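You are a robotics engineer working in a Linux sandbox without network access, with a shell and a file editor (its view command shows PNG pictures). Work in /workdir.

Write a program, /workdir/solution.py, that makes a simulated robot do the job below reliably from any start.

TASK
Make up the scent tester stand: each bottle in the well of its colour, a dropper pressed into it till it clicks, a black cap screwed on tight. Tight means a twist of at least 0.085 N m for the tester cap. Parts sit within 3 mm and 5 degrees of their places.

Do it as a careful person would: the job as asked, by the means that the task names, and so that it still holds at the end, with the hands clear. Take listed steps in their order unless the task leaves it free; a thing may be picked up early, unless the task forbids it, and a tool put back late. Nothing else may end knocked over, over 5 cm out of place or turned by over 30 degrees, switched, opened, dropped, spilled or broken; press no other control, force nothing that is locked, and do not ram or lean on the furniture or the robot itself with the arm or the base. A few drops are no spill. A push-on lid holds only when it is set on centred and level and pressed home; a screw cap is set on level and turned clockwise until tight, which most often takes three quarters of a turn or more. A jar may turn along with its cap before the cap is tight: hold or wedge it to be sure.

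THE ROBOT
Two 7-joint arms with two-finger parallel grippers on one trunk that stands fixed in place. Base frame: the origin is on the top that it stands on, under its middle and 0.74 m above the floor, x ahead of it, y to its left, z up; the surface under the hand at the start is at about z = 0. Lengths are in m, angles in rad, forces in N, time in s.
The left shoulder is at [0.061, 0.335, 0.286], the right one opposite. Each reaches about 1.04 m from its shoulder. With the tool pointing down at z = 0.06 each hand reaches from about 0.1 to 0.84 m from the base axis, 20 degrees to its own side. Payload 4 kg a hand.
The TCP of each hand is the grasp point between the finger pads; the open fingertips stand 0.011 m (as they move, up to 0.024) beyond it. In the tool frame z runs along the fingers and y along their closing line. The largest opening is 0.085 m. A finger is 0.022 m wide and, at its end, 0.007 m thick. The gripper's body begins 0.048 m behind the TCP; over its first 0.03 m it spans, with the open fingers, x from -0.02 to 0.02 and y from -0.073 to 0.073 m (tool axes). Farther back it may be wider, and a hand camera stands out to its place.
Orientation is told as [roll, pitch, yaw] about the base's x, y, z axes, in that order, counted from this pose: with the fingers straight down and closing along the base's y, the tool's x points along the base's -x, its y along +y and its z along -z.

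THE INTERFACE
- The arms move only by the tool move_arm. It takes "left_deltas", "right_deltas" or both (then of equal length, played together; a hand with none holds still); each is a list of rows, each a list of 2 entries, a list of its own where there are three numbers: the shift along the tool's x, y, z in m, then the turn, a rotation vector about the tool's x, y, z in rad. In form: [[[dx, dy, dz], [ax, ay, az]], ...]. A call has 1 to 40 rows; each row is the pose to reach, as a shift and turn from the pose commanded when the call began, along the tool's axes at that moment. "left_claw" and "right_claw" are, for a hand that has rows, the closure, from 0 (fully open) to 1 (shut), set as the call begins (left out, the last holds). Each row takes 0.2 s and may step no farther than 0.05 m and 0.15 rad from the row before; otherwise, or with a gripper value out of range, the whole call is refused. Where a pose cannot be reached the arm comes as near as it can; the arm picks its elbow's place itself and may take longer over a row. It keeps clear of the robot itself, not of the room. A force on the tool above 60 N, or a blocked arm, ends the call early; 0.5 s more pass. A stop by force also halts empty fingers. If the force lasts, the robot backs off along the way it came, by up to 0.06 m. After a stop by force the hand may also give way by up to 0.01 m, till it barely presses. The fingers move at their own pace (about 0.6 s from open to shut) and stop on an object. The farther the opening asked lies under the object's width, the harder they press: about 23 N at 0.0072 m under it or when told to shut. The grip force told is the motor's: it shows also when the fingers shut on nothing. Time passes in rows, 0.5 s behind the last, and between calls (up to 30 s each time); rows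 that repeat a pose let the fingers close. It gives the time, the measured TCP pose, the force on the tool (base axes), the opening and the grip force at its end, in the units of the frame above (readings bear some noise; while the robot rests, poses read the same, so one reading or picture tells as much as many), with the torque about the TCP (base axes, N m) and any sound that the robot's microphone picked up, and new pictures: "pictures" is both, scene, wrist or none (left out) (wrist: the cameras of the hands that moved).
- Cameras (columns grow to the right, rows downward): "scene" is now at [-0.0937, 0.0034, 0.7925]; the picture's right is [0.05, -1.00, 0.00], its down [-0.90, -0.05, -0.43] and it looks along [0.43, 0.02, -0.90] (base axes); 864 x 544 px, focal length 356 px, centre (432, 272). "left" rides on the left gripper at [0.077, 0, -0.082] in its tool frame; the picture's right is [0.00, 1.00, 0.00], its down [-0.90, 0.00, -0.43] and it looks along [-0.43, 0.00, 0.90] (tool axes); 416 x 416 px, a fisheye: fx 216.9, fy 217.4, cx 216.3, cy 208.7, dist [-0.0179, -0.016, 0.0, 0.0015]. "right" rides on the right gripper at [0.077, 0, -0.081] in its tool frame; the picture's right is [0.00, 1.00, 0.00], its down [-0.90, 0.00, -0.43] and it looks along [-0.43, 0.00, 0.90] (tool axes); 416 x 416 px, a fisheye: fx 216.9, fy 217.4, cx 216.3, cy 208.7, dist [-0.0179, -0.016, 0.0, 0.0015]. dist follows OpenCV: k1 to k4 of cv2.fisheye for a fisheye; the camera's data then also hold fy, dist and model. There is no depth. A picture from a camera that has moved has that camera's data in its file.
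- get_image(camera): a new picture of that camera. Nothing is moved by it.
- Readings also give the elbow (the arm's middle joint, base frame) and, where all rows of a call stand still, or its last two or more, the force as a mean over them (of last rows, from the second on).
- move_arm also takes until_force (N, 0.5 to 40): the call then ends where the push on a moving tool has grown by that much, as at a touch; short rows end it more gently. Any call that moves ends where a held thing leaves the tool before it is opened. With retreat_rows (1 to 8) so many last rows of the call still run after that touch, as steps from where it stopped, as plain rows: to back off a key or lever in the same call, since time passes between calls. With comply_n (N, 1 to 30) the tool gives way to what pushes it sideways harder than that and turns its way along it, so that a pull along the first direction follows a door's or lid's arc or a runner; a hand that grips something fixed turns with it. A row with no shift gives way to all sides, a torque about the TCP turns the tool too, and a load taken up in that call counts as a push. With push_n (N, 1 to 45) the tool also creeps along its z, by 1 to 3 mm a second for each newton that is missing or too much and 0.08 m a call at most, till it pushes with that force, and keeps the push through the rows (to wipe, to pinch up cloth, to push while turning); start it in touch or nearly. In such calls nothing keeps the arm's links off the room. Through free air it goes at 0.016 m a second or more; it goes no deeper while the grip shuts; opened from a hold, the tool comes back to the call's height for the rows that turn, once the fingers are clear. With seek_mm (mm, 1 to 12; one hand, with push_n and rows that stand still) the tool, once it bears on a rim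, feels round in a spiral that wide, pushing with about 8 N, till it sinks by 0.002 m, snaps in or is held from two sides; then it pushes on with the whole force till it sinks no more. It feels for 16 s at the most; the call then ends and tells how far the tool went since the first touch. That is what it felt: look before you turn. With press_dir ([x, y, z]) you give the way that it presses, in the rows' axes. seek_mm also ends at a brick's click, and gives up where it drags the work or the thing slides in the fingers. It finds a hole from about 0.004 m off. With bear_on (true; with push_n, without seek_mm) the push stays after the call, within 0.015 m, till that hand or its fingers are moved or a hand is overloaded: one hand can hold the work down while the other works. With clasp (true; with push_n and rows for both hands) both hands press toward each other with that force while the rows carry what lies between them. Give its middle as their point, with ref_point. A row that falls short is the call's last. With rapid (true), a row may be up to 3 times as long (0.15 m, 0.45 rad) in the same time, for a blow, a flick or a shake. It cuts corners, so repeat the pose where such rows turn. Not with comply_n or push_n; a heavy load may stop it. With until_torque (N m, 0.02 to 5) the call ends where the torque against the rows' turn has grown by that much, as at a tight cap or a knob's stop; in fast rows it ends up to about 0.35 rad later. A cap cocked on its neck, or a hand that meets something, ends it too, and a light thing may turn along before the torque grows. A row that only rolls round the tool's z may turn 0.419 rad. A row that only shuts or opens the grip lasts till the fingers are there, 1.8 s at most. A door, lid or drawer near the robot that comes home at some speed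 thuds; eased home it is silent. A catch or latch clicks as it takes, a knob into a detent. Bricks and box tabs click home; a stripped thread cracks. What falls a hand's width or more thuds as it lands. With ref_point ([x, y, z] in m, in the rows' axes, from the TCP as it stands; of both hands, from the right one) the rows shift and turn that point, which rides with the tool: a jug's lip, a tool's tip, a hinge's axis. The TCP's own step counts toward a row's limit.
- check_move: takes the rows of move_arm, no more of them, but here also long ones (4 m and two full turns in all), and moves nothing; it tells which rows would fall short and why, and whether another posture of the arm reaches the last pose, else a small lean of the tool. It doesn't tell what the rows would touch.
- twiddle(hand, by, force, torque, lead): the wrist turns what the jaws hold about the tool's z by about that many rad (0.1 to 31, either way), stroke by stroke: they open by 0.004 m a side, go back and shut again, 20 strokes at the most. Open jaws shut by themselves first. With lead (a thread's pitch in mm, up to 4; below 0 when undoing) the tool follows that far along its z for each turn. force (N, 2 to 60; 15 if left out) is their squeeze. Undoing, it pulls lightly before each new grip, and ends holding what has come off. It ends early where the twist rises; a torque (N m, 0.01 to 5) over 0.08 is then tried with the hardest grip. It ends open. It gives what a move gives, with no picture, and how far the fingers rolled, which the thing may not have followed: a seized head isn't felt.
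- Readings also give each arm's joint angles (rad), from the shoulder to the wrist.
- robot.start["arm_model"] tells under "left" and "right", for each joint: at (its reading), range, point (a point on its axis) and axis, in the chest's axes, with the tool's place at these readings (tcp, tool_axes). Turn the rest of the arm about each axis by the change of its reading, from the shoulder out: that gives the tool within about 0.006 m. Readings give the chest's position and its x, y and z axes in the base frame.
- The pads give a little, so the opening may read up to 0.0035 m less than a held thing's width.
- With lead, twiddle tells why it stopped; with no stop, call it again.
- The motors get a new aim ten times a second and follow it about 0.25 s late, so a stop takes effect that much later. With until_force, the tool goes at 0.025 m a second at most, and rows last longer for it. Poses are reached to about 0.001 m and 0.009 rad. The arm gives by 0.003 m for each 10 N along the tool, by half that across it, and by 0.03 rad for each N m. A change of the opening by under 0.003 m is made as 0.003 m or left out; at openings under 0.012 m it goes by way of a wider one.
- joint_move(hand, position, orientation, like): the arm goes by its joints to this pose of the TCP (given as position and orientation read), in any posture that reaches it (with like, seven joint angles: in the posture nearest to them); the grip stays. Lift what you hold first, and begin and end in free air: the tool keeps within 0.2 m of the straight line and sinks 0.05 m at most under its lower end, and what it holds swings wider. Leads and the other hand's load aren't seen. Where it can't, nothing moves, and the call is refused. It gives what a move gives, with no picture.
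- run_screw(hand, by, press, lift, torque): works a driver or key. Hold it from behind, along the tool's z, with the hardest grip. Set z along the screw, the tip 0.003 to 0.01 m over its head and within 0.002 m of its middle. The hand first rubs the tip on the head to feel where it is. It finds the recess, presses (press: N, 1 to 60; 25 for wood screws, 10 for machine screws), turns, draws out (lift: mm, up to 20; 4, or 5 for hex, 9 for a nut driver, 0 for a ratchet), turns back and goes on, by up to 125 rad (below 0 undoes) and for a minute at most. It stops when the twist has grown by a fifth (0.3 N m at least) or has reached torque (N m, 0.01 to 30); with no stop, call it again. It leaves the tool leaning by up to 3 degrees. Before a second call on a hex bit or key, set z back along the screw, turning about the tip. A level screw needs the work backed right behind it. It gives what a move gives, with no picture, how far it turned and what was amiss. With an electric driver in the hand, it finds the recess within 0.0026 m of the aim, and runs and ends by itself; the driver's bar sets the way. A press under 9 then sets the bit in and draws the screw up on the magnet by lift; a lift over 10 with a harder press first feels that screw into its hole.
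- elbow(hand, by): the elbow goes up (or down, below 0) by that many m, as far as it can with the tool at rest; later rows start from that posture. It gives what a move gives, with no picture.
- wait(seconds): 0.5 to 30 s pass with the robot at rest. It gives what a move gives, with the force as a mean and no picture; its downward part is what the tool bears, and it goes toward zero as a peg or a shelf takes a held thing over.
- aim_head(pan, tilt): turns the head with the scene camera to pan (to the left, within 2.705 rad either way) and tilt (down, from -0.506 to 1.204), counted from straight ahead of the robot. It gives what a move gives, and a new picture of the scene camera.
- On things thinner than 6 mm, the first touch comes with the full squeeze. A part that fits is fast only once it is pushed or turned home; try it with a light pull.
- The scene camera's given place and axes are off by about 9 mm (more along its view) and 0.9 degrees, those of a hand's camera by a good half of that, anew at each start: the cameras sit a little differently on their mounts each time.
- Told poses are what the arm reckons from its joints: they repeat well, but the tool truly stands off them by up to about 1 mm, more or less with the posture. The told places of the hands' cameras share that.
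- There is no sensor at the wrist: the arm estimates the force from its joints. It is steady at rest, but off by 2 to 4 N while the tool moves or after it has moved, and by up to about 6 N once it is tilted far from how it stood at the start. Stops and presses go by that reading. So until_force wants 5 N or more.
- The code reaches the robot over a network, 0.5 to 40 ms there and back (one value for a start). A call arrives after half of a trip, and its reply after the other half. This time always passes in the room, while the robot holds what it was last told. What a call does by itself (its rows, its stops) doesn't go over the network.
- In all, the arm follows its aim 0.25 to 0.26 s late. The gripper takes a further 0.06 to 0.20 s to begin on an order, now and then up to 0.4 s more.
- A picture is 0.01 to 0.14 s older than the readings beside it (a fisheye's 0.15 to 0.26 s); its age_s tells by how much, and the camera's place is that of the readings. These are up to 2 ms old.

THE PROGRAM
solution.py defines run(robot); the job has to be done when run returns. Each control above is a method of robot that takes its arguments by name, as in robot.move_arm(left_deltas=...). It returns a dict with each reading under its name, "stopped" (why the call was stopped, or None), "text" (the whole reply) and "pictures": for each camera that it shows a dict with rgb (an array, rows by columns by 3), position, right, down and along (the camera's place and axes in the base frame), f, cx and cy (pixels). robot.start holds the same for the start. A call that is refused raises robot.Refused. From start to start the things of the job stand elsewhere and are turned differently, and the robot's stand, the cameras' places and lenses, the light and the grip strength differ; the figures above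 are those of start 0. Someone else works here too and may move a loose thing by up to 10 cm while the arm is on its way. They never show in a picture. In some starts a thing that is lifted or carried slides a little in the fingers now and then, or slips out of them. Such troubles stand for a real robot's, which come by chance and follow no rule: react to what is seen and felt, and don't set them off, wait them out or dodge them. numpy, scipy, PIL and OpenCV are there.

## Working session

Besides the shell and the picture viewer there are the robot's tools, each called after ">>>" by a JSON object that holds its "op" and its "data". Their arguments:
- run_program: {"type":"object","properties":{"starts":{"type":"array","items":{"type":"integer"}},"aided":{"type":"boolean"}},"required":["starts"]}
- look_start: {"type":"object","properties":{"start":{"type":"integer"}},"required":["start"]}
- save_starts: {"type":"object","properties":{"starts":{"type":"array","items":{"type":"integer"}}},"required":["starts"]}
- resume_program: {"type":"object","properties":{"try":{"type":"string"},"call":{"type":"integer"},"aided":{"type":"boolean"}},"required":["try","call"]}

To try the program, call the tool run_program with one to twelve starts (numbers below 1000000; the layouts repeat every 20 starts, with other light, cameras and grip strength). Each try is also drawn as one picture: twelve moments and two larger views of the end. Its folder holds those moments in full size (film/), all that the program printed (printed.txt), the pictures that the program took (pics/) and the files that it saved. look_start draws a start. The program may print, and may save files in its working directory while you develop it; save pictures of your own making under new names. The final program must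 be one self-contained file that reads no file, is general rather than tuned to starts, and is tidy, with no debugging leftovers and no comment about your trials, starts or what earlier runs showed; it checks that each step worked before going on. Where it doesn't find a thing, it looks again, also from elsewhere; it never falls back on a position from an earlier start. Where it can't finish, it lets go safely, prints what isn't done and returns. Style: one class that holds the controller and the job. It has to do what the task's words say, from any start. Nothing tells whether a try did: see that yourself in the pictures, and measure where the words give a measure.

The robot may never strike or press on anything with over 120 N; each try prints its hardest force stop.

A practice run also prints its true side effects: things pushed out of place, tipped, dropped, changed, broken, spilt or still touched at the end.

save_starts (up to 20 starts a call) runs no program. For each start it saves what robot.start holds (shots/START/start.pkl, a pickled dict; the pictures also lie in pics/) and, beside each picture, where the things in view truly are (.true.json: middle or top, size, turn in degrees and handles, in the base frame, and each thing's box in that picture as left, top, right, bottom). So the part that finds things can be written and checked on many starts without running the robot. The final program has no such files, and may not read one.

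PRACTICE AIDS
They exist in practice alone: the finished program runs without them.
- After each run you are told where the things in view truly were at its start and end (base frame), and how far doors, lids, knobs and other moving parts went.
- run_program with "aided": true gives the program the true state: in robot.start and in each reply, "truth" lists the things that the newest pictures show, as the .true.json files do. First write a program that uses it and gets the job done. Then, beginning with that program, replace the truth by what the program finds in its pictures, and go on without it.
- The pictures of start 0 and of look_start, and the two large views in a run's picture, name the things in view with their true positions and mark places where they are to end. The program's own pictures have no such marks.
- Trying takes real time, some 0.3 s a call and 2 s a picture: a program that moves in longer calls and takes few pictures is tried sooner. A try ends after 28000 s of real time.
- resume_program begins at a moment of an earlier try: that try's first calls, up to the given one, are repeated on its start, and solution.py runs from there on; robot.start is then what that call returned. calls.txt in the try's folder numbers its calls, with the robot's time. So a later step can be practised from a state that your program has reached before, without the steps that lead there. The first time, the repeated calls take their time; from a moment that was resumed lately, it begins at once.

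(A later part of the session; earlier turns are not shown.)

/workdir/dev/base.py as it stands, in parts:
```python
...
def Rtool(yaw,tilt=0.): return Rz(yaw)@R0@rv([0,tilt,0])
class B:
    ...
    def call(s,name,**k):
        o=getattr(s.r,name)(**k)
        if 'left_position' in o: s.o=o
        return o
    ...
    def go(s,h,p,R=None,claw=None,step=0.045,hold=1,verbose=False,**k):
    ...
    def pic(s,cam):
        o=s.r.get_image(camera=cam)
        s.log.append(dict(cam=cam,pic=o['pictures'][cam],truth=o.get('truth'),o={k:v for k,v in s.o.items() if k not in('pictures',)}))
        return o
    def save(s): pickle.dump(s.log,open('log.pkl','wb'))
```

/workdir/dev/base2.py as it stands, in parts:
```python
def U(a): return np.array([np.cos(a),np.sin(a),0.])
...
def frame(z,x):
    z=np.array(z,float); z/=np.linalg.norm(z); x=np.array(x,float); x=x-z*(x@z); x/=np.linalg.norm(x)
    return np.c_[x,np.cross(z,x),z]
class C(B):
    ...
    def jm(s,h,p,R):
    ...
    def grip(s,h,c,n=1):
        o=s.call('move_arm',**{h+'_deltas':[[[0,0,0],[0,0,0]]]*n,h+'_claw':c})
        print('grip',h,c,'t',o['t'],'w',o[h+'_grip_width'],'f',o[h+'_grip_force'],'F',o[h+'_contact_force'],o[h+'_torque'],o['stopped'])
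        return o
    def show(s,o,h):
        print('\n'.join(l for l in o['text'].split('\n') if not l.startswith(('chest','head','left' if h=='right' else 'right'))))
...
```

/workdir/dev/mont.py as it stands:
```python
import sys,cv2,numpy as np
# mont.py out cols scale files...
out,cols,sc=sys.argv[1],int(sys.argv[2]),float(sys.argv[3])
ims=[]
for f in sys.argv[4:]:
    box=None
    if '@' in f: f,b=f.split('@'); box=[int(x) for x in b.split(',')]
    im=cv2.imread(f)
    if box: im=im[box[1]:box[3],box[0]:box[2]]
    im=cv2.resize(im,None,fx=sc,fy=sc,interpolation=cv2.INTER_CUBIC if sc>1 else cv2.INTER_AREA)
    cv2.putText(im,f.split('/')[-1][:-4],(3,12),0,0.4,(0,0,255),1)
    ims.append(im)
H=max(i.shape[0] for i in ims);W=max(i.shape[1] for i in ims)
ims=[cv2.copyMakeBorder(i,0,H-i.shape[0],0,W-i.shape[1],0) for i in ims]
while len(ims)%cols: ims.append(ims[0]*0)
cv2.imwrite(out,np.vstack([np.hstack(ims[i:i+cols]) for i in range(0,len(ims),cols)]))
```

View /tmp/a.png

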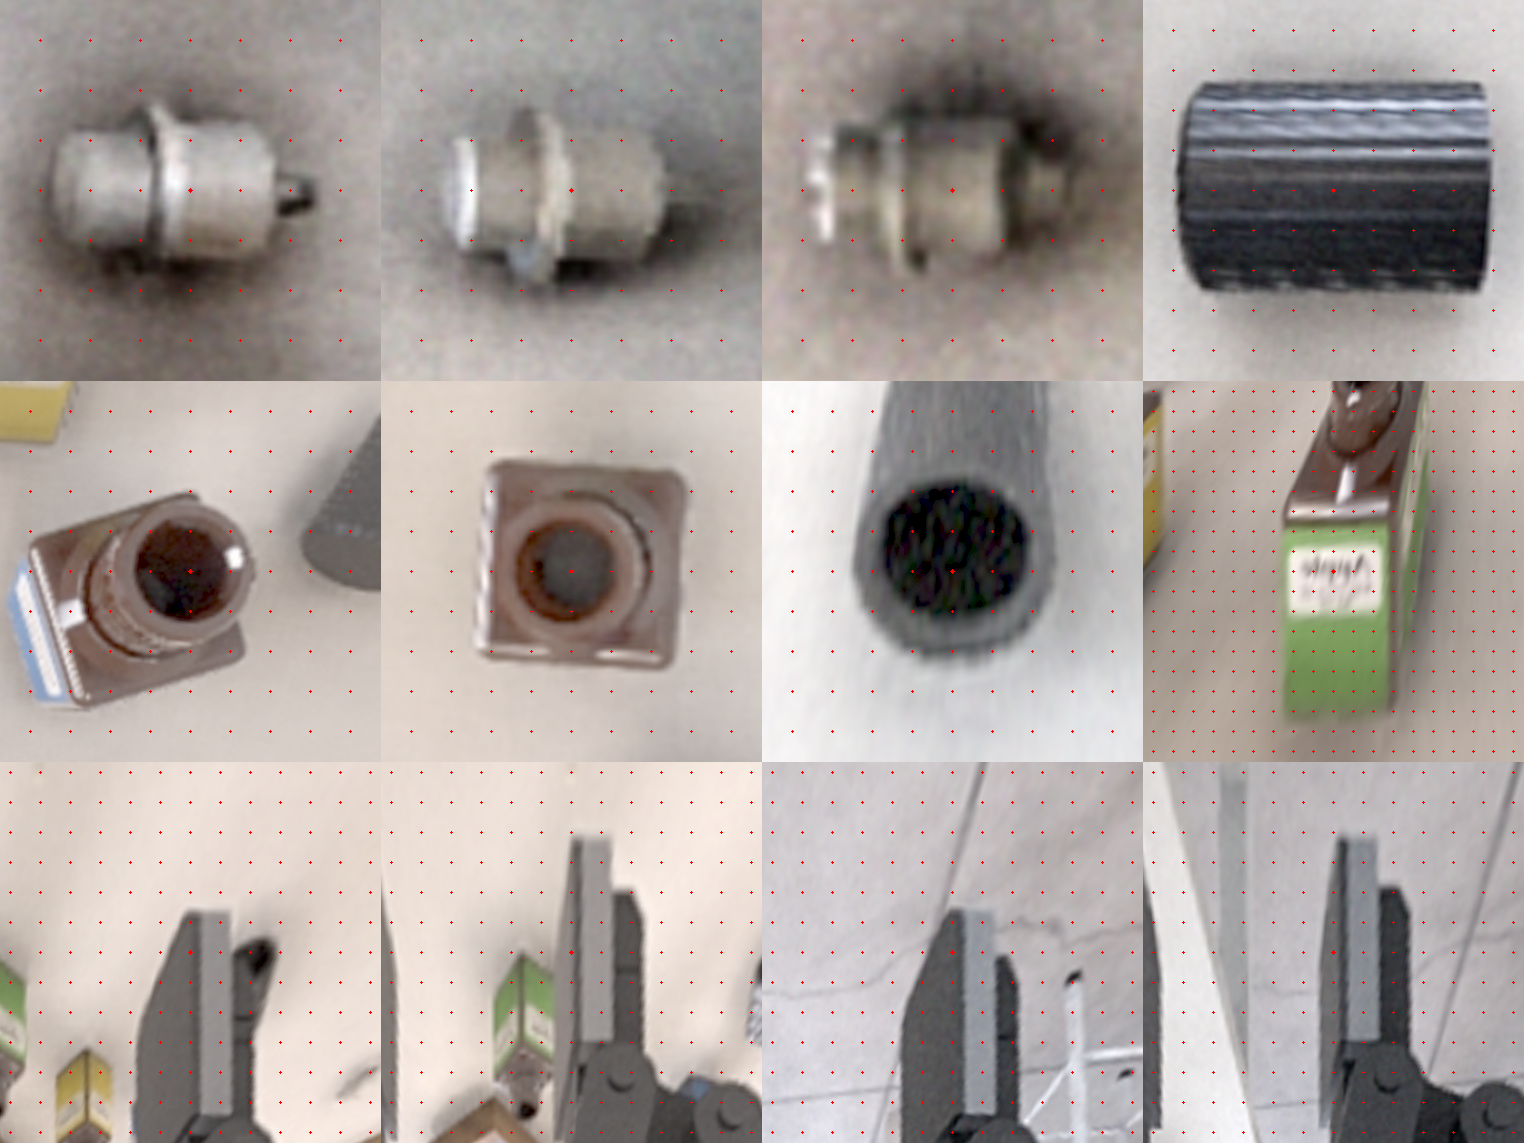

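```bash
cd /workdir
sed -n 22,30p runs/004_start0/calls.txt
cat > dev/e4.py <<'EOF'
def handover(b,A,Bh,part,partB,wB,claw=1.0):
    # part = place of the part's centre in A's tool frame
    sg=1 if Bh=='left' else -1
    H=np.array([0.38,0,0.16]); zB=np.array([0,-sg,-1])/2**.5; zA=np.array([0,sg,-1])/2**.5
    RA=frame(zA,-zB); RB=frame(zB,[1,0,0])
    b.jm(A,H-RA@part,RA); b.pic(A)
    b.grip(Bh,1-wB/0.085)
    b.jm(Bh,H-zB*(partB+0.06),RB); b.pic(Bh)
    b.go(Bh,H-zB*partB,step=0.01); b.pic(Bh); b.pic(A)
    o=b.grip(Bh,claw); print(o[A+'_contact_force']); b.pic(A)
    b.grip(A,1-(wB+0.005)/0.085)
    b.go(A,b.cmd[A][0]-zA*0.08,step=0.02); b.pic(Bh)
def near(b,name,p):
    T=b.pic('scene')['truth']
    for t in T:
        if any(n in t['name'] for n in name) and np.linalg.norm(np.array(t['centre'])-p)<0.07: print('  TRUTH',t['name'],t['centre'],t['yaw'],t['tilt'])
def run(robot):
    b=C(robot); r=np.radians
    b.go('left',[0.36,0.25,0.22],Rtool(r(120)))
    D=np.array([0.449,0.041,0.0075]); u=U(r(9))*np.cos(r(12.5))-Z*np.sin(r(12.5))
    R=frame(np.cross(np.cross(u,-Z),u),u); part=np.array([0.017,0,0.0245-0.0065])
    P=D-R@part
    b.grip('right',0.7)
    b.jm('right',P-R[:,2]*0.07,R)
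    b.go('right',P,step=0.02); b.pic('right')
    b.grip('right',1.0)
    b.go('right',P+0.1*Z,step=0.02); b.pic('right'); near(b,['drop'],D+0.1*Z)
    handover(b,'right','left',part,0.0245-0.0005,0.028)
    near(b,['drop'],[0.38,0,0.16])
    b.go('right',[0.4,-0.25,0.22],frame(-Z,[1,0,0]))
    W=np.array([0.160,0.0495,0.086])
    b.jm('left',W+Z*(0.036+0.05),Rtool(r(72))); b.pic('left')
    b.go('left',W+Z*(0.036+0.004),step=0.02); b.pic('left'); near(b,['drop','jas'],W)
    for k in range(14):
        o=b.go('left',W+Z*(0.036+0.002-k*0.0015),hold=2)
        if 'click' in o['text']: b.show(o,'left')
        if o['left_contact_force'][2]>25: break
    b.pic('left');near(b,['drop','jas'],W)
    b.grip('left',0.6)
    b.go('left',W+Z*0.1,step=0.02); b.pic('left');near(b,['drop','jas'],W)
    b.go('left',[0.36,0.25,0.22],Rtool(r(120)))
    # cap
    D=np.array([0.565,-0.131,0.013]); u=-U(r(80))
    R=frame(-Z,u); part=np.array([0.014,0,0.0245-0.010]); P=D-R@part
    b.grip('right',0.5)
    b.jm('right',P-R[:,2]*0.07,R); b.pic('right')
    b.go('right',P,step=0.02); b.pic('right')
    b.grip('right',1.0)
    b.go('right',P+0.1*Z,step=0.02); b.pic('right'); near(b,['cap'],D+0.1*Z)
    handover(b,'right','left',part,0.0245,0.042)
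    near(b,['cap'],[0.38,0,0.16])
    b.go('right',[0.4,-0.25,0.22],frame(-Z,[1,0,0]))
    b.jm('left',W+Z*(0.042+0.05),Rtool(r(72))); b.pic('left');near(b,['cap','jas'],W)
    b.save()
    print('.'*1500)
EOF
cat dev/base.py dev/kin.py dev/base2.py dev/e4.py > solution.py
```

```text
22 40.9 s move_arm
23 40.9 s get_image
24 41.0 s get_image
25 52.0 s joint_move
26 53.3 s move_arm
27 59.6 s joint_move
28 59.6 s get_image
29 61.2 s move_arm
30 61.2 s get_image
```

>>> {"op": "resume_program", "data": {"try": "runs/004_start0", "call": 22, "aided": true}}

```text
start 0: the program crashed; ended at 119 s after 60 calls; force stops 0; side effects: st cap4 is still touched; picture: runs/006_start0/film.png
truly, at the start (base frame, m): tester stand middle [0.199, 0.154, 0.015], turned 72.0 degrees; jasmine tester middle [0.344, 0.215, 0.037], turned 87.0 degrees; orange tester middle [0.385, 0.534, 0.037], turned -83.0 degrees; apple tester middle [0.351, 0.302, 0.037], turned 179.0 degrees; peony tester middle [0.231, 0.422, 0.037], turned 94.0 degrees; sandalwood tester middle [0.363, 0.152, 0.037], turned 107.0 degrees; dropper insert middle [0.197, -0.182, 0.007], turned -173.0 degrees; tester cap middle [0.369, -0.206, 0.013], turned 95.0 degrees; dropper insert middle [0.449, 0.041, 0.008], turned 9.0 degrees; tester cap middle [0.222, -0.044, 0.013], turned 119.0 degrees; dropper insert middle [0.415, -0.206, 0.008], turned -78.0 degrees; tester cap middle [0.434, 0.182, 0.013], turned 57.0 degrees; dropper insert middle [0.507, -0.242, 0.007], turned -85.0 degrees; tester cap middle [0.288, -0.346, 0.013], turned -150.0 degrees; dropper insert middle [0.271, -0.197, 0.008], turned 128.0 degrees; tester cap middle [0.565, -0.131, 0.013], turned 80.0 degrees
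truly, at the end (base frame, m): tester stand middle [0.199, 0.154, 0.015], turned 72.0 degrees; jasmine tester middle [0.159, 0.049, 0.049], turned 72.0 degrees; orange tester middle [0.385, 0.534, 0.037], turned -83.0 degrees; apple tester middle [0.351, 0.302, 0.037], turned 179.0 degrees; peony tester middle [0.231, 0.422, 0.037], turned 94.0 degrees; sandalwood tester middle [0.363, 0.152, 0.037], turned 107.0 degrees; dropper insert middle [0.197, -0.182, 0.007], turned -173.0 degrees; tester cap middle [0.369, -0.206, 0.013], turned 95.0 degrees; dropper insert middle [0.159, 0.049, 0.091], turned 175.0 degrees; tester cap middle [0.222, -0.044, 0.013], turned 119.0 degrees; dropper insert middle [0.415, -0.206, 0.008], turned -78.0 degrees; tester cap middle [0.434, 0.182, 0.013], turned 57.0 degrees; dropper insert middle [0.507, -0.242, 0.007], turned -85.0 degrees; tester cap middle [0.288, -0.346, 0.013], turned -150.0 degrees; dropper insert middle [0.271, -0.197, 0.008], turned 128.0 degrees; tester cap middle [0.565, -0.131, 0.113], turned 177.0 degrees
0 p [0.1599 0.0487 0.1122] err mm [-0.1 -0.8  7.7] rot [-0.001 -0.002 -0.002] F [-1.7, 2.2, 20.8] w 0.0128 22.6 q [ 1.21  0.31 -0.02  2.26  0.01  0.57  0.65]
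  TRUTH jasmine tester [0.159, 0.049, 0.049] 72.0 0
  TRUTH dropper insert [0.159, 0.048, 0.091] 175.0 0
grip left 0.6 t 102.7 w 0.0336 f 0.1 F [0.0, -1.3, -0.4] [0.28, -0.06, -0.08] None
left t 104.4 p [0.16   0.0493 0.1861] err mm [ 0.  -0.2  0.1] rot [-0.003 -0.001 -0.002] F [0.7, -0.3, -0.5] w 0.0336 0.0 q [ 1.19  0.14 -0.04  2.14  0.01  0.85  0.65]
  TRUTH jasmine tester [0.159, 0.049, 0.049] 72.0 0
  TRUTH dropper insert [0.159, 0.049, 0.091] 175.0 0
left t 106.8 p [0.3602 0.2507 0.2199] err mm [ 0.2  0.7 -0.1] rot [ 0.003 -0.001  0.002] F [0.3, 0.0, -0.3] w 0.0336 0.0 q [ 0.62  0.11  0.4   2.05 -0.05  0.98  0.86]
grip right 0.5 t 107.8 w 0.0429 f 0.1 F [-1.0, -1.7, 0.0] [0.23, -0.12, -0.07] None
JM right dt 6.8 err [-0.5  0.4  0.2] [ 0.     0.002 -0.001] want [ 0.4   0.77  0.01  1.41 -0.01  0.96 -2.14] 0.0 got [ 0.42  0.77  0.04  1.41 -0.04  0.96 -2.12] None
right t 116.2 p [ 0.5674 -0.1176  0.0273] err mm [-0.  -0.4 -0.2] rot [-0.002  0.002 -0.   ] F [-1.0, -0.6, 0.5] w 0.0429 0.0 q [ 0.42  0.88  0.04  1.46 -0.05  0.81 -2.1 ]
grip right 1.0 t 117.3 w 0.0256 f 22.7 F [-1.1, -0.6, 0.4] [-0.01, -0.22, 0.09] None
right t 119.1 p [ 0.5675 -0.117   0.1275] err mm [0.1 0.2 0. ] rot [ 0.     0.002 -0.   ] F [-0.4, 0.0, -1.3] w 0.0256 22.7 q [ 0.42  0.73  0.04  1.38 -0.03  1.03 -2.12]
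  TRUTH tester cap [0.565, -0.131, 0.113] 177.0 90
Traceback (most recent call last):
  File "solution.py", line 152, in run
    handover(b,'right','left',part,0.0245,0.042)
    ~~~~~~~~^^^^^^^^^^^^^^^^^^^^^^^^^^^^^^^^^^^^
  File "solution.py", line 108, in handover
    b.jm(A,H-RA@part,RA); b.pic(A)
    ~~~~^^^^^^^^^^^^^^^^
  File "solution.py", line 88, in jm
    o=s.call('joint_move',hand=h,position=p.tolist(),orientation=Rot.from_matrix(R@R0).as_euler('xyz').tolist(),like=np.clip(q,-3.05,3.05).tolist())
  File "solution.py", line 15, in call
    o=getattr(s.r,name)(**k)
Refused: it found no way there; nothing moved
```

```bash
cd /workdir; d=$(ls -d runs/* | tail -1); echo $d; cut -c1-150 $d/printed.txt; P=$d/pics; python3 dev/mont.py /tmp/a.png 6 1.1 $(ls $P/*_left.png $P/*_right.png | grep -v 000_ | sed 's/$/@100,130,330,360/')
```

```text
runs/006_start0
left t 43.0 p [0.3608 0.2497 0.2204] err mm [ 0.8 -0.3  0.4] rot [ 0.002 -0.002  0.002] F [0.5, -1.5, -0.5] w 0.0472 0.1 q [ 0.64  0.12  0.42  2.05 -0
grip right 0.7 t 44.4 w 0.0256 f 0.1 F [-1.1, -1.9, -2.2] [0.24, -0.15, -0.02] None
JM right dt 6.6 err [-0.5  0.  -0.2] [-0.003 -0.001  0.002] want [ 0.69  0.88 -0.01  1.21 -0.11  1.24 -0.49] 0.0 got [ 0.68  0.88 -0.03  1.21 -0.09  1
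right t 52.6 p [0.4367 0.039  0.0287] err mm [ 0.2 -0.  -0.1] rot [-0.003 -0.001  0.001] F [-0.1, 0.9, -0.7] w 0.0256 0.0 q [ 0.7   0.95 -0.01  1.31 -
grip right 1.0 t 53.6 w 0.0112 f 22.7 F [-0.1, 0.9, -0.6] [-0.13, -0.02, 0.02] None
right t 55.3 p [0.4368 0.0389 0.1291] err mm [ 0.3 -0.1  0.3] rot [-0.003 -0.001  0.001] F [-1.0, 0.6, -1.2] w 0.0112 22.7 q [ 0.7   0.81 -0.    1.24 
  TRUTH dropper insert [0.45, 0.041, 0.108] -24.0 102
JM right dt 9.4 err [0.  0.  0.2] [-0.001  0.001  0.001] want [ 0.26  0.47 -0.    2.21 -1.35  0.77  2.48] 0.0 got [ 0.23  0.47 -0.04  2.2  -1.34  0.76
grip left 0.6705882352941177 t 65.9 w 0.0285 f 0.1 F [0.3, -1.5, -0.5] [0.16, 0.04, -0.28] None
JM left dt 3.8 err [-0.2 -0.3 -0.5] [ 0.005  0.002 -0.002] want [ 0.17  0.32  0.02  2.16 -1.11  0.9   0.68] 0.0 got [ 0.19  0.31  0.04  2.16 -1.11  0.
left t 71.7 p [0.3796 0.0168 0.1767] err mm [-0.4 -0.2 -0.3] rot [ 0.005  0.002 -0.002] F [0.6, -1.4, 0.6] w 0.0285 0.1 q [ 0.26  0.43 -0.03  2.18 -1.
grip left 1.0 t 72.9 w 0.0128 f 23.0 F [0.4, -1.5, 1.0] [0.29, 0.14, -0.4] None
[-2.0, 1.0, -0.4]
grip right 0.611764705882353 t 74.1 w 0.0328 f 0.0 F [-2.0, 0.9, 0.0] [-0.17, -0.25, -0.28] None
right t 75.6 p [ 0.3797 -0.0812  0.2167] err mm [-0.3  0.1 -0.6] rot [-0.003  0.    -0.   ] F [-2.1, 0.7, 0.6] w 0.0328 0.0 q [ 0.13  0.31  0.04  2.17
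  TRUTH dropper insert [0.381, 0.0, 0.16] -77.0 46
right t 79.2 p [ 0.4001 -0.2503  0.22  ] err mm [ 0.1 -0.3  0. ] rot [-0.    -0.003 -0.002] F [-1.2, -1.8, 0.2] w 0.0328 0.1 q [ 0.85  0.23  0.76  1.9
JM left dt 4.4 err [0.2 0.  0.3] [ 0.004 -0.001  0.   ] want [ 1.22  0.17 -0.01  2.17  0.    0.8   0.66] 0.0 got [ 1.22  0.17 -0.    2.17  0.    0.8  
left t 85.0 p [0.1603 0.0498 0.126 ] err mm [0.3 0.3 0. ] rot [ 0.004 -0.001  0.   ] F [0.5, -0.1, -0.5] w 0.0128 22.9 q [ 1.21  0.28 -0.01  2.24  0.0
  TRUTH jasmine tester [0.16, 0.05, 0.049] 72.0 0
  TRUTH dropper insert [0.16, 0.049, 0.102] 171.0 2
left t 86.3 p [0.1601 0.0499 0.1244] err mm [0.1 0.4 0.4] rot [ 0.004 -0.001  0.   ] F [0.2, -0.7, 0.2] w 0.0128 22.6 q [ 1.21  0.28 -0.01  2.24  0.01
left t 87.4 p [0.1602 0.0494 0.1228] err mm [ 0.2 -0.1  0.3] rot [ 0.004 -0.001  0.   ] F [0.3, -1.2, 0.0] w 0.0128 22.7 q [ 1.21  0.28 -0.01  2.24  0
left t 88.5 p [0.1604 0.0494 0.1205] err mm [ 0.4 -0.1 -0.5] rot [ 0.004 -0.001  0.   ] F [0.5, -0.9, -0.2] w 0.0128 23.1 q [ 1.21  0.29 -0.01  2.25  
left t 89.7 p [0.1604 0.0495 0.1197] err mm [0.4 0.  0.2] rot [ 0.004 -0.001  0.   ] F [0.3, -1.6, -0.2] w 0.0128 22.8 q [ 1.21  0.29 -0.01  2.25  0.0
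left t 90.8 p [0.1603 0.0495 0.1177] err mm [ 0.3  0.  -0.3] rot [ 0.004 -0.001  0.   ] F [0.1, -0.7, -0.3] w 0.0128 23.0 q [ 1.21  0.3  -0.01  2.25  
left t 91.9 p [0.1603 0.0497 0.1167] err mm [0.3 0.2 0.2] rot [ 0.004 -0.001  0.   ] F [0.0, -0.9, -0.6] w 0.0128 23.1 q [ 1.21  0.3  -0.02  2.25  0.0
left t 93.1 p [0.1603 0.0496 0.1165] err mm [0.3 0.1 1.5] rot [ 0.004 -0.001  0.   ] F [-0.1, -0.9, 1.7] w 0.0128 23.3 q [ 1.21  0.3  -0.02  2.26  0.0
left t 94.2 p [0.1604 0.0494 0.1163] err mm [ 0.4 -0.1  2.8] rot [ 0.001 -0.003  0.   ] F [-0.6, 0.2, 7.1] w 0.0128 22.5 q [ 1.21  0.3  -0.02  2.26  0
left t 95.3 p [0.1604 0.0492 0.1163] err mm [ 0.4 -0.3  4.3] rot [ 0.001 -0.003  0.   ] F [-0.8, 0.8, 9.7] w 0.0128 23.1 q [ 1.21  0.3  -0.02  2.25  0
left t 96.5 p [0.1604 0.0489 0.1161] err mm [ 0.4 -0.6  5.6] rot [ 0.002 -0.001 -0.002] F [-1.0, 1.2, 12.3] w 0.0128 22.5 q [ 1.21  0.3  -0.02  2.25  
left t 97.6 p [0.1601 0.0491 0.115 ] err mm [ 0.1 -0.4  6. ] rot [ 0.002 -0.001 -0.002] F [-1.3, 1.9, 15.7] w 0.0128 22.5 q [ 1.21  0.3  -0.02  2.26  
left t 98.8 p [0.1601 0.0488 0.115 ] err mm [ 0.1 -0.7  7.5] rot [ 0.002 -0.001 -0.002] F [-1.4, 2.4, 18.3] w 0.0128 22.4 q [ 1.21  0.3  -0.02  2.26  
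left t 99.9 p [0.1599 0.0488 0.1122] err mm [-0.1 -0.7  6.2] rot [-0.001 -0.002 -0.002] F [-1.6, 1.6, 16.9] w 0.0128 22.9 q [ 1.21  0.31 -0.02  2.26  
left t 101.0 p [0.1599 0.0487 0.1122] err mm [-0.1 -0.8  7.7] rot [-0.001 -0.002 -0.002] F [-1.7, 2.2, 20.8] w 0.0128 22.6 q [ 1.21  0.31 -0.02  2.26 
  TRUTH jasmine tester [0.159, 0.049, 0.049] 72.0 0
  TRUTH dropper insert [0.159, 0.048, 0.091] 175.0 0
grip left 0.6 t 102.7 w 0.0336 f 0.1 F [0.0, -1.3, -0.4] [0.28, -0.06, -0.08] None
left t 104.4 p [0.16   0.0493 0.1861] err mm [ 0.  -0.2  0.1] rot [-0.003 -0.001 -0.002] F [0.7, -0.3, -0.5] w 0.0336 0.0 q [ 1.19  0.14 -0.04  2.14  
  TRUTH jasmine tester [0.159, 0.049, 0.049] 72.0 0
  TRUTH dropper insert [0.159, 0.049, 0.091] 175.0 0
left t 106.8 p [0.3602 0.2507 0.2199] err mm [ 0.2  0.7 -0.1] rot [ 0.003 -0.001  0.002] F [0.3, 0.0, -0.3] w 0.0336 0.0 q [ 0.62  0.11  0.4   2.05 -0
grip right 0.5 t 107.8 w 0.0429 f 0.1 F [-1.0, -1.7, 0.0] [0.23, -0.12, -0.07] None
JM right dt 6.8 err [-0.5  0.4  0.2] [ 0.     0.002 -0.001] want [ 0.4   0.77  0.01  1.41 -0.01  0.96 -2.14] 0.0 got [ 0.42  0.77  0.04  1.41 -0.04  0
right t 116.2 p [ 0.5674 -0.1176  0.0273] err mm [-0.  -0.4 -0.2] rot [-0.002  0.002 -0.   ] F [-1.0, -0.6, 0.5] w 0.0429 0.0 q [ 0.42  0.88  0.04  1.
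grip right 1.0 t 117.3 w 0.0256 f 22.7 F [-1.1, -0.6, 0.4] [-0.01, -0.22, 0.09] None
right t 119.1 p [ 0.5675 -0.117   0.1275] err mm [0.1 0.2 0. ] rot [ 0.     0.002 -0.   ] F [-0.4, 0.0, -1.3] w 0.0256 22.7 q [ 0.42  0.73  0.04  1.38
  TRUTH tester cap [0.565, -0.131, 0.113] 177.0 90
Traceback (most recent call last):
  File "solution.py", line 152, in run
    handover(b,'right','left',part,0.0245,0.042)
    ~~~~~~~~^^^^^^^^^^^^^^^^^^^^^^^^^^^^^^^^^^^^
  File "solution.py", line 108, in handover
    b.jm(A,H-RA@part,RA); b.pic(A)
    ~~~~^^^^^^^^^^^^^^^^
  File "solution.py", line 88, in jm
    o=s.call('joint_move',hand=h,position=p.tolist(),orientation=Rot.from_matrix(R@R0).as_euler('xyz').tolist(),like=np.clip(q,-3.05,3.05).tolist())
  File "solution.py", line 15, in call
    o=getattr(s.r,name)(**k)
Refused: it found no way there; nothing moved
```

View /tmp/a.png

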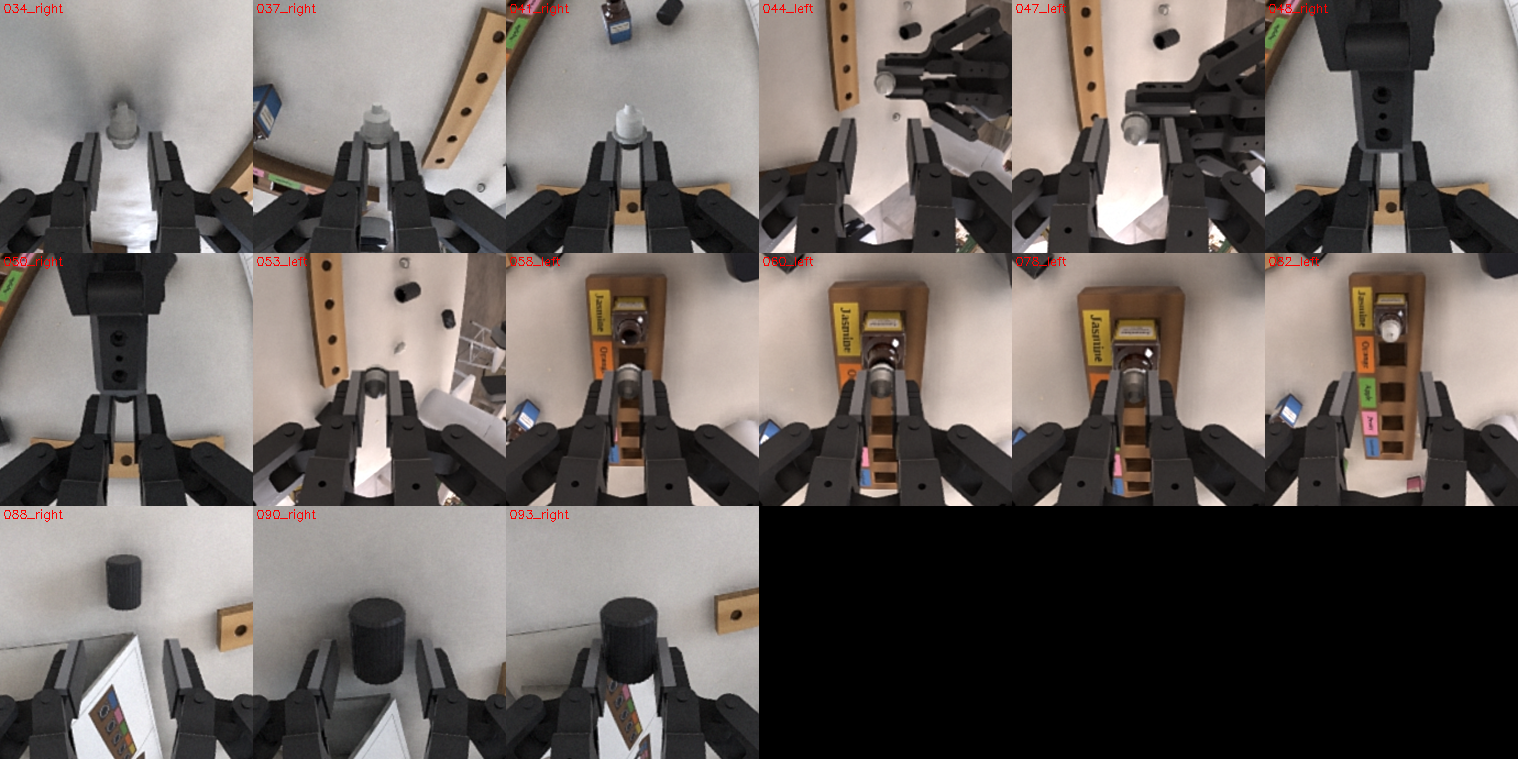

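```bash
cd /workdir; grep -n "10[01]\.[0-9] s" runs/006_start0/calls.txt; python3 - <<'EOF'
s=open('/workdir/dev/e4.py').read()
head=s[:s.index('def run')].replace("b.jm(A,H-RA@part,RA); b.pic(A)","b.go(A,H-RA@part,RA); b.pic(A)")
open('/workdir/dev/e5.py','w').write(head+'''
def run(robot):
    b=C(robot); r=np.radians
    W=np.array([0.160,0.0495,0.086]); b.cmd['left']=(W+Z*0.0185,Rtool(r(72)))
    for k in range(14,22):
        o=b.go('left',W+Z*(0.036+0.002-k*0.0015),hold=2)
        print([x for x in o if not x.startswith(('left','right','chest','head'))])
        if o['left_contact_force'][2]>38: break
    near(b,['drop','jas'],W)
    b.grip('left',0.6)
    b.go('left',W+Z*0.1,step=0.02)
    b.go('left',[0.36,0.25,0.22],Rtool(r(120)))
    D=np.array([0.369,-0.206,0.013]); u=-U(r(95))
    R=frame(-Z,u); part=np.array([0.014,0,0.0245-0.010]); P=D-R@part
    b.grip('right',0.5)
    b.jm('right',P-R[:,2]*0.07,R)
    b.go('right',P,step=0.02)
    b.grip('right',1.0)
    b.go('right',P+0.1*Z,step=0.02)
    b.go('right',[0.38,-0.05,0.16],frame(-Z,[1,0,0]))
    handover(b,'right','left',part,0.0245,0.042)
    near(b,['cap'],[0.38,0,0.16])
    b.go('right',[0.4,-0.25,0.22],frame(-Z,[1,0,0]))
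    b.jm('left',W+Z*(0.042+0.05),Rtool(r(72))); b.pic('left');near(b,['cap','jas'],W)
    b.go('left',W+Z*(0.042+0.02))
    o=b.go('left',W+Z*(0.042-0.025),step=0.002,until_force=6); b.pic('left');near(b,['cap','jas'],W)
    b.save()
    print('.'*1500)
''')
EOF
cat dev/base.py dev/kin.py dev/base2.py dev/e5.py > solution.py
```

```text
65:65 101.0 s move_arm
66:66 101.1 s get_image
67:67 101.1 s get_image
```

>>> {"op": "resume_program", "data": {"try": "runs/006_start0", "call": 65, "aided": true}}

```text
start 0: the program ran to its end; ended at 155 s after 37 calls; force stops 0; side effects: st cap0 is still touched; picture: runs/007_start0/film.png
truly, at the start (base frame, m): tester stand middle [0.199, 0.154, 0.015], turned 72.0 degrees; jasmine tester middle [0.344, 0.215, 0.037], turned 87.0 degrees; orange tester middle [0.385, 0.534, 0.037], turned -83.0 degrees; apple tester middle [0.351, 0.302, 0.037], turned 179.0 degrees; peony tester middle [0.231, 0.422, 0.037], turned 94.0 degrees; sandalwood tester middle [0.363, 0.152, 0.037], turned 107.0 degrees; dropper insert middle [0.197, -0.182, 0.007], turned -173.0 degrees; tester cap middle [0.369, -0.206, 0.013], turned 95.0 degrees; dropper insert middle [0.449, 0.041, 0.008], turned 9.0 degrees; tester cap middle [0.222, -0.044, 0.013], turned 119.0 degrees; dropper insert middle [0.415, -0.206, 0.008], turned -78.0 degrees; tester cap middle [0.434, 0.182, 0.013], turned 57.0 degrees; dropper insert middle [0.507, -0.242, 0.007], turned -85.0 degrees; tester cap middle [0.288, -0.346, 0.013], turned -150.0 degrees; dropper insert middle [0.271, -0.197, 0.008], turned 128.0 degrees; tester cap middle [0.565, -0.131, 0.013], turned 80.0 degrees
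truly, at the end (base frame, m): tester stand middle [0.199, 0.154, 0.015], turned 72.0 degrees; jasmine tester middle [0.159, 0.05, 0.049], turned 72.0 degrees; orange tester middle [0.385, 0.534, 0.037], turned -83.0 degrees; apple tester middle [0.351, 0.302, 0.037], turned 179.0 degrees; peony tester middle [0.231, 0.422, 0.037], turned 94.0 degrees; sandalwood tester middle [0.363, 0.152, 0.037], turned 107.0 degrees; dropper insert middle [0.197, -0.182, 0.007], turned -173.0 degrees; tester cap middle [0.16, 0.049, 0.095], turned 164.0 degrees; tester cap middle [0.222, -0.044, 0.013], turned 119.0 degrees; dropper insert middle [0.415, -0.206, 0.008], turned -78.0 degrees; tester cap middle [0.434, 0.182, 0.013], turned 57.0 degrees; dropper insert middle [0.507, -0.242, 0.007], turned -85.0 degrees; tester cap middle [0.288, -0.346, 0.013], turned -150.0 degrees; dropper insert middle [0.271, -0.197, 0.008], turned 128.0 degrees; tester cap middle [0.565, -0.131, 0.013], turned 80.0 degrees; dropper board middle [0.38, -0.065, 0.007], turned 0.0 degrees
0.25    0.2203] err mm [0.4 0.  0.3] rot [-0.002  0.003 -0.006] F [-2.1, -0.7, -1.1] w 0.0467 0.1 q [-0.49  0.33 -0.92  1.91  0.3   1.05 -0.56]
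JM left dt 4.5 err [ 0.  -0.1 -0.2] [0.003 0.001 0.003] want [ 1.22  0.16 -0.01  2.16  0.    0.82  0.66] 0.0 got [ 1.18  0.16 -0.05  2.15  0.01  0.83  0.64] None
  TRUTH jasmine tester [0.159, 0.049, 0.049] 72.0 0
  TRUTH tester cap [0.16, 0.049, 0.153] 164.0 1
left t 150.5 p [0.1602 0.0498 0.1482] err mm [0.2 0.3 0.2] rot [0.003 0.001 0.003] F [1.8, -1.3, 0.5] w 0.0259 22.9 q [ 1.18  0.22 -0.06  2.21  0.02  0.71  0.64]
STOP stopped in row 17 (left hand): the force on the tool changed by as much as was asked; the commanded pose now lies on the row's line, as far along as the tool got
left t 154.6 p [0.16   0.0493 0.1191] err mm [ 0.  -0.2 16.1] rot [0.003 0.001 0.005] F [1.2, -1.2, 1.3] w 0.0259 22.5 q [ 1.18  0.3  -0.06  2.25  0.03  0.6   0.62]
  TRUTH jasmine tester [0.159, 0.05, 0.049] 72.0 1
  TRUTH tester cap [0.16, 0.049, 0.095] 164.0 1
............................................................................................................................................................................................................................................................................................................................................................................................................................................................................................................................................................................................................................................................................................................................................................................................................................................................................................................................................................................................................................................................................................................................................................................................................................................................................................................................................................................................................................................................................................................................................................
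```

```bash
cd /workdir; d=$(ls -d runs/* | tail -1); echo $d; cut -c1-130 $d/printed.txt; tail -4 $d/calls.txt
```

```text
runs/007_start0
left t 102.2 p [0.1599 0.0485 0.1121] err mm [-0.1 -1.   9.1] rot [-0.001 -0.002 -0.002] F [-1.9, 2.6, 23.2] w 0.0128 22.7 q [ 1.2
['stopped', 'text', 't', 'truth', 'pictures']
left t 103.3 p [0.1598 0.0483 0.112 ] err mm [-0.2 -1.2 10.5] rot [-0.003 -0.001 -0.002] F [-1.9, 3.3, 25.9] w 0.0128 22.5 q [ 1.2
['stopped', 'text', 't', 'truth', 'pictures']
left t 104.5 p [0.1599 0.0482 0.1119] err mm [-0.1 -1.3 11.9] rot [-0.003 -0.001 -0.002] F [-2.2, 4.5, 31.2] w 0.0128 23.2 q [ 1.2
['stopped', 'text', 't', 'truth', 'pictures']
left t 105.6 p [0.1599 0.0482 0.1118] err mm [-0.1 -1.3 13.3] rot [-0.003 -0.001 -0.002] F [-2.4, 5.1, 34.0] w 0.0128 22.5 q [ 1.2
['stopped', 'text', 't', 'truth', 'pictures']
left t 106.7 p [0.1599 0.0481 0.1117] err mm [-0.1 -1.4 14.7] rot [-0.003 -0.001 -0.002] F [-2.6, 6.1, 39.2] w 0.0128 22.9 q [ 1.2
['stopped', 'text', 't', 'truth', 'pictures']
  TRUTH jasmine tester [0.159, 0.048, 0.049] 72.0 0
  TRUTH dropper insert [0.159, 0.048, 0.091] 175.0 1
grip left 0.6 t 108.8 w 0.0336 f 0.0 F [-1.1, 0.0, -0.6] [0.07, -0.23, -0.08] None
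left t 110.6 p [0.1599 0.0494 0.1865] err mm [-0.1 -0.1  0.5] rot [-0.003 -0.001 -0.002] F [0.0, -0.1, 0.4] w 0.0336 0.2 q [ 1.19 
left t 112.9 p [0.3605 0.2509 0.2202] err mm [0.5 0.9 0.2] rot [-0.004  0.    -0.001] F [0.6, -1.2, -0.1] w 0.0336 0.0 q [ 0.61  0
grip right 0.5 t 113.8 w 0.0429 f 0.1 F [-1.0, -1.6, 0.0] [0.23, -0.13, -0.08] None
JM right dt 6.1 err [ 0.1 -0.3  0. ] [-0.002  0.002  0.002] want [ 0.42  0.41 -0.    2.16  0.    0.57 -1.9 ] 0.0 got [ 0.45  0.41 
right t 121.5 p [ 0.3675 -0.1919  0.0271] err mm [-0.3  0.2 -0.4] rot [-0.002  0.003  0.002] F [-1.2, -1.2, -0.1] w 0.0429 0.0 q [
grip right 1.0 t 122.6 w 0.0256 f 22.5 F [-1.2, -1.2, -0.1] [0.1, -0.26, 0.07] None
right t 124.3 p [ 0.3671 -0.1921  0.128 ] err mm [-0.7 -0.   0.5] rot [-0.002  0.002  0.002] F [-0.7, -1.1, -0.9] w 0.0256 22.8 q 
right t 127.3 p [ 0.3798 -0.05    0.1595] err mm [-0.2  0.  -0.5] rot [ 0.002 -0.    -0.004] F [-0.9, -1.5, -0.5] w 0.0256 22.8 q 
right t 130.6 p [ 0.3804 -0.02    0.1606] err mm [0.4 0.2 0.2] rot [-0.    -0.004  0.003] F [-0.4, 0.1, -1.4] w 0.0256 22.9 q [-0.
grip left 0.5058823529411764 t 131.6 w 0.0416 f 0.1 F [0.6, -1.1, -0.1] [0.12, 0.12, -0.15] None
JM left dt 3.8 err [ 0.2 -0.2 -0.4] [ 0.005 -0.    -0.001] want [ 0.17  0.31  0.02  2.16 -1.11  0.9   0.68] 0.0 got [ 0.18  0.31  
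left t 137.4 p [0.3801 0.0171 0.177 ] err mm [ 0.1 -0.2 -0.3] rot [ 0.005 -0.    -0.002] F [1.2, -1.7, 1.0] w 0.0416 0.1 q [ 0.25 
grip left 1.0 t 138.9 w 0.0259 f 22.7 F [1.2, -1.6, 1.3] [0.26, 0.28, -0.38] None
[-0.5, 0.1, -1.8]
grip right 0.44705882352941184 t 140.1 w 0.0467 f 0.0 F [-0.5, 0.2, -1.4] [0.15, -0.3, -0.28] None
right t 141.6 p [ 0.3799 -0.0772  0.2169] err mm [-0.1 -0.5 -0. ] rot [-0.    -0.004  0.001] F [-1.5, 0.9, -0.7] w 0.0467 0.0 q [-
  TRUTH tester cap [0.38, 0.0, 0.16] -87.0 45
right t 145.0 p [ 0.4004 -0.25    0.2203] err mm [0.4 0.  0.3] rot [-0.002  0.003 -0.006] F [-2.1, -0.7, -1.1] w 0.0467 0.1 q [-0.
JM left dt 4.5 err [ 0.  -0.1 -0.2] [0.003 0.001 0.003] want [ 1.22  0.16 -0.01  2.16  0.    0.82  0.66] 0.0 got [ 1.18  0.16 -0.0
  TRUTH jasmine tester [0.159, 0.049, 0.049] 72.0 0
  TRUTH tester cap [0.16, 0.049, 0.153] 164.0 1
left t 150.5 p [0.1602 0.0498 0.1482] err mm [0.2 0.3 0.2] rot [0.003 0.001 0.003] F [1.8, -1.3, 0.5] w 0.0259 22.9 q [ 1.18  0.22
STOP stopped in row 17 (left hand): the force on the tool changed by as much as was asked; the commanded pose now lies on the row'
left t 154.6 p [0.16   0.0493 0.1191] err mm [ 0.  -0.2 16.1] rot [0.003 0.001 0.005] F [1.2, -1.2, 1.3] w 0.0259 22.5 q [ 1.18  0
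  TRUTH jasmine tester [0.159, 0.05, 0.049] 72.0 1
  TRUTH tester cap [0.16, 0.049, 0.095] 164.0 1
..................................................................................................................................
99 150.5 s move_arm
100 154.6 s move_arm
101 154.6 s get_image
102 154.6 s get_image
```

```bash
cd /workdir; cat > dev/e6.py <<'EOF'
def extra(o): return [l for l in o['text'].split('\n') if not l.startswith(('left_','right_','chest','head','t:','left joints','right joints'))]
def run(robot):
    b=C(robot); r=np.radians
    def rep(o): print(o['t'],o['left_position'],o['left_orientation'][2],o['left_contact_force'],o['left_torque'],o['left_grip_width'],extra(o))
    def tr():
        for t in b.pic('scene')['truth']:
            if np.linalg.norm(np.array(t['centre'])[:2]-[.16,.05])<0.02 or 'stand' in t['name']: print('  TRUTH',t['name'],t['centre'],t['yaw'],t['tilt'])
    Zr=[[0,0,0],[0,0,0]]
    rep(b.call('wait',seconds=1))
    rep(b.call('move_arm',left_deltas=[Zr]*4,push_n=5))
    for k in range(7):
        rep(b.call('move_arm',left_deltas=[[[0,0,0],[0,0,a]] for a in (0.2,0.4,0.4,0.4,0.4)],push_n=5))
    tr()
    for k in range(2):
        o=b.call('twiddle',hand='left',by=8,force=20,torque=0.13,lead=2.5); rep(o); tr()
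    b.pic('left')
    b.save()
EOF
cat dev/base.py dev/kin.py dev/base2.py dev/e6.py > solution.py; grep -n " 8[56]\.[0-9] s" runs/006_start0/calls.txt
```

```text
49:49 85.0 s move_arm
50:50 85.0 s get_image
51:51 85.1 s get_image
52:52 86.3 s move_arm
```

>>> {"op": "resume_program", "data": {"try": "runs/007_start0", "call": 100, "aided": true}}

```text
start 0: the program ran to its end; ended at 222 s after 15 calls; force stops 0; side effects: none; picture: runs/008_start0/film.png
truly, at the start (base frame, m): tester stand middle [0.199, 0.154, 0.015], turned 72.0 degrees; jasmine tester middle [0.344, 0.215, 0.037], turned 87.0 degrees; orange tester middle [0.385, 0.534, 0.037], turned -83.0 degrees; apple tester middle [0.351, 0.302, 0.037], turned 179.0 degrees; peony tester middle [0.231, 0.422, 0.037], turned 94.0 degrees; sandalwood tester middle [0.363, 0.152, 0.037], turned 107.0 degrees; dropper insert middle [0.197, -0.182, 0.007], turned -173.0 degrees; tester cap middle [0.369, -0.206, 0.013], turned 95.0 degrees; dropper insert middle [0.449, 0.041, 0.008], turned 9.0 degrees; tester cap middle [0.222, -0.044, 0.013], turned 119.0 degrees; dropper insert middle [0.415, -0.206, 0.008], turned -78.0 degrees; tester cap middle [0.434, 0.182, 0.013], turned 57.0 degrees; dropper insert middle [0.507, -0.242, 0.007], turned -85.0 degrees; tester cap middle [0.288, -0.346, 0.013], turned -150.0 degrees; dropper insert middle [0.271, -0.197, 0.008], turned 128.0 degrees; tester cap middle [0.565, -0.131, 0.013], turned 80.0 degrees
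truly, at the end (base frame, m): tester stand middle [0.199, 0.154, 0.015], turned 72.0 degrees; jasmine tester middle [0.158, 0.049, 0.049], turned 73.0 degrees; orange tester middle [0.385, 0.534, 0.037], turned -83.0 degrees; apple tester middle [0.351, 0.302, 0.037], turned 179.0 degrees; peony tester middle [0.231, 0.422, 0.037], turned 94.0 degrees; sandalwood tester middle [0.363, 0.152, 0.037], turned 107.0 degrees; dropper insert middle [0.197, -0.182, 0.007], turned -173.0 degrees; tester cap middle [0.158, 0.049, 0.09], turned -15.0 degrees; tester cap middle [0.222, -0.044, 0.013], turned 119.0 degrees; dropper insert middle [0.415, -0.206, 0.008], turned -78.0 degrees; tester cap middle [0.434, 0.182, 0.013], turned 57.0 degrees; dropper insert middle [0.507, -0.242, 0.007], turned -85.0 degrees; tester cap middle [0.288, -0.346, 0.013], turned -150.0 degrees; dropper insert middle [0.271, -0.197, 0.008], turned 128.0 degrees; tester cap middle [0.565, -0.131, 0.013], turned 80.0 degrees; dropper board middle [0.38, -0.065, 0.007], turned 0.0 degrees
156.1 [0.16, 0.0494, 0.119] 1.262 [1.2, -1.1, 1.1] [0.14, 0.03, 0.11] 0.0259 []
157.4 [0.1599, 0.0492, 0.119] 1.262 [1.1, -0.6, 3.8] [0.16, 0.02, 0.11] 0.0259 []
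159.2 [0.1597, 0.0489, 0.1187] 0.855 [0.9, 0.2, 5.2] [0.29, 0.15, 0.05] 0.0259 []
160.9 [0.16, 0.0489, 0.1185] 0.456 [-0.6, -1.7, 3.8] [0.08, -0.08, -0.1] 0.0259 []
162.6 [0.1598, 0.0491, 0.1183] 0.056 [-0.5, -0.2, 4.5] [-0.02, 0.0, 0.0] 0.0259 []
164.4 [0.1597, 0.0491, 0.1181] -0.346 [-0.4, -1.2, 5.2] [0.15, 0.02, -0.12] 0.0259 []
166.1 [0.1597, 0.0489, 0.1179] -0.742 [0.5, -2.2, 5.1] [0.34, 0.2, -0.17] 0.0259 []
167.9 [0.1596, 0.0491, 0.1178] -1.146 [-0.4, -1.6, 3.7] [0.05, 0.01, -0.09] 0.0259 []
169.6 [0.1593, 0.049, 0.1176] -1.55 [-0.2, 0.1, 6.2] [-0.02, 0.21, -0.22] 0.0259 []
  TRUTH tester stand [0.199, 0.154, 0.015] 72.0 0
  TRUTH jasmine tester [0.159, 0.049, 0.049] 70.0 0
  TRUTH tester cap [0.159, 0.049, 0.093] 3.0 0
  TRUTH dropper insert [0.159, 0.049, 0.091] 173.0 0
210.0 [0.1603, 0.048, 0.115] -0.892 [0.3, 0.1, 1.0] [-0.1, 0.21, -0.19] 0.0392 ['fingers rolled: 6.493', 'strokes: 4', 'stopped: the twist at the wrist rose to the torque asked for']
  TRUTH tester stand [0.199, 0.154, 0.015] 72.0 0
  TRUTH jasmine tester [0.16, 0.048, 0.049] 72.0 0
  TRUTH tester cap [0.16, 0.048, 0.09] -15.0 0
  TRUTH dropper insert [0.16, 0.048, 0.091] 175.0 0
221.9 [0.1598, 0.0484, 0.1153] -1.189 [0.4, -0.5, 0.2] [0.19, 0.04, -0.21] 0.0387 ['fingers rolled: 0.209', 'strokes: 2', 'stopped: the twist at the wrist rose to the torque asked for']
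  TRUTH tester stand [0.199, 0.154, 0.015] 72.0 0
  TRUTH jasmine tester [0.158, 0.049, 0.049] 73.0 0
  TRUTH tester cap [0.158, 0.049, 0.09] -15.0 0
  TRUTH dropper insert [0.158, 0.049, 0.091] 176.0 0
```

```bash
cd /workdir; d=$(ls -d runs/* | tail -1); echo $d; head -12 $d/printed.txt | cut -c1-250
```

```text
runs/008_start0
156.1 [0.16, 0.0494, 0.119] 1.262 [1.2, -1.1, 1.1] [0.14, 0.03, 0.11] 0.0259 []
157.4 [0.1599, 0.0492, 0.119] 1.262 [1.1, -0.6, 3.8] [0.16, 0.02, 0.11] 0.0259 []
159.2 [0.1597, 0.0489, 0.1187] 0.855 [0.9, 0.2, 5.2] [0.29, 0.15, 0.05] 0.0259 []
160.9 [0.16, 0.0489, 0.1185] 0.456 [-0.6, -1.7, 3.8] [0.08, -0.08, -0.1] 0.0259 []
162.6 [0.1598, 0.0491, 0.1183] 0.056 [-0.5, -0.2, 4.5] [-0.02, 0.0, 0.0] 0.0259 []
164.4 [0.1597, 0.0491, 0.1181] -0.346 [-0.4, -1.2, 5.2] [0.15, 0.02, -0.12] 0.0259 []
166.1 [0.1597, 0.0489, 0.1179] -0.742 [0.5, -2.2, 5.1] [0.34, 0.2, -0.17] 0.0259 []
167.9 [0.1596, 0.0491, 0.1178] -1.146 [-0.4, -1.6, 3.7] [0.05, 0.01, -0.09] 0.0259 []
169.6 [0.1593, 0.049, 0.1176] -1.55 [-0.2, 0.1, 6.2] [-0.02, 0.21, -0.22] 0.0259 []
  TRUTH tester stand [0.199, 0.154, 0.015] 72.0 0
  TRUTH jasmine tester [0.159, 0.049, 0.049] 70.0 0
  TRUTH tester cap [0.159, 0.049, 0.093] 3.0 0
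```

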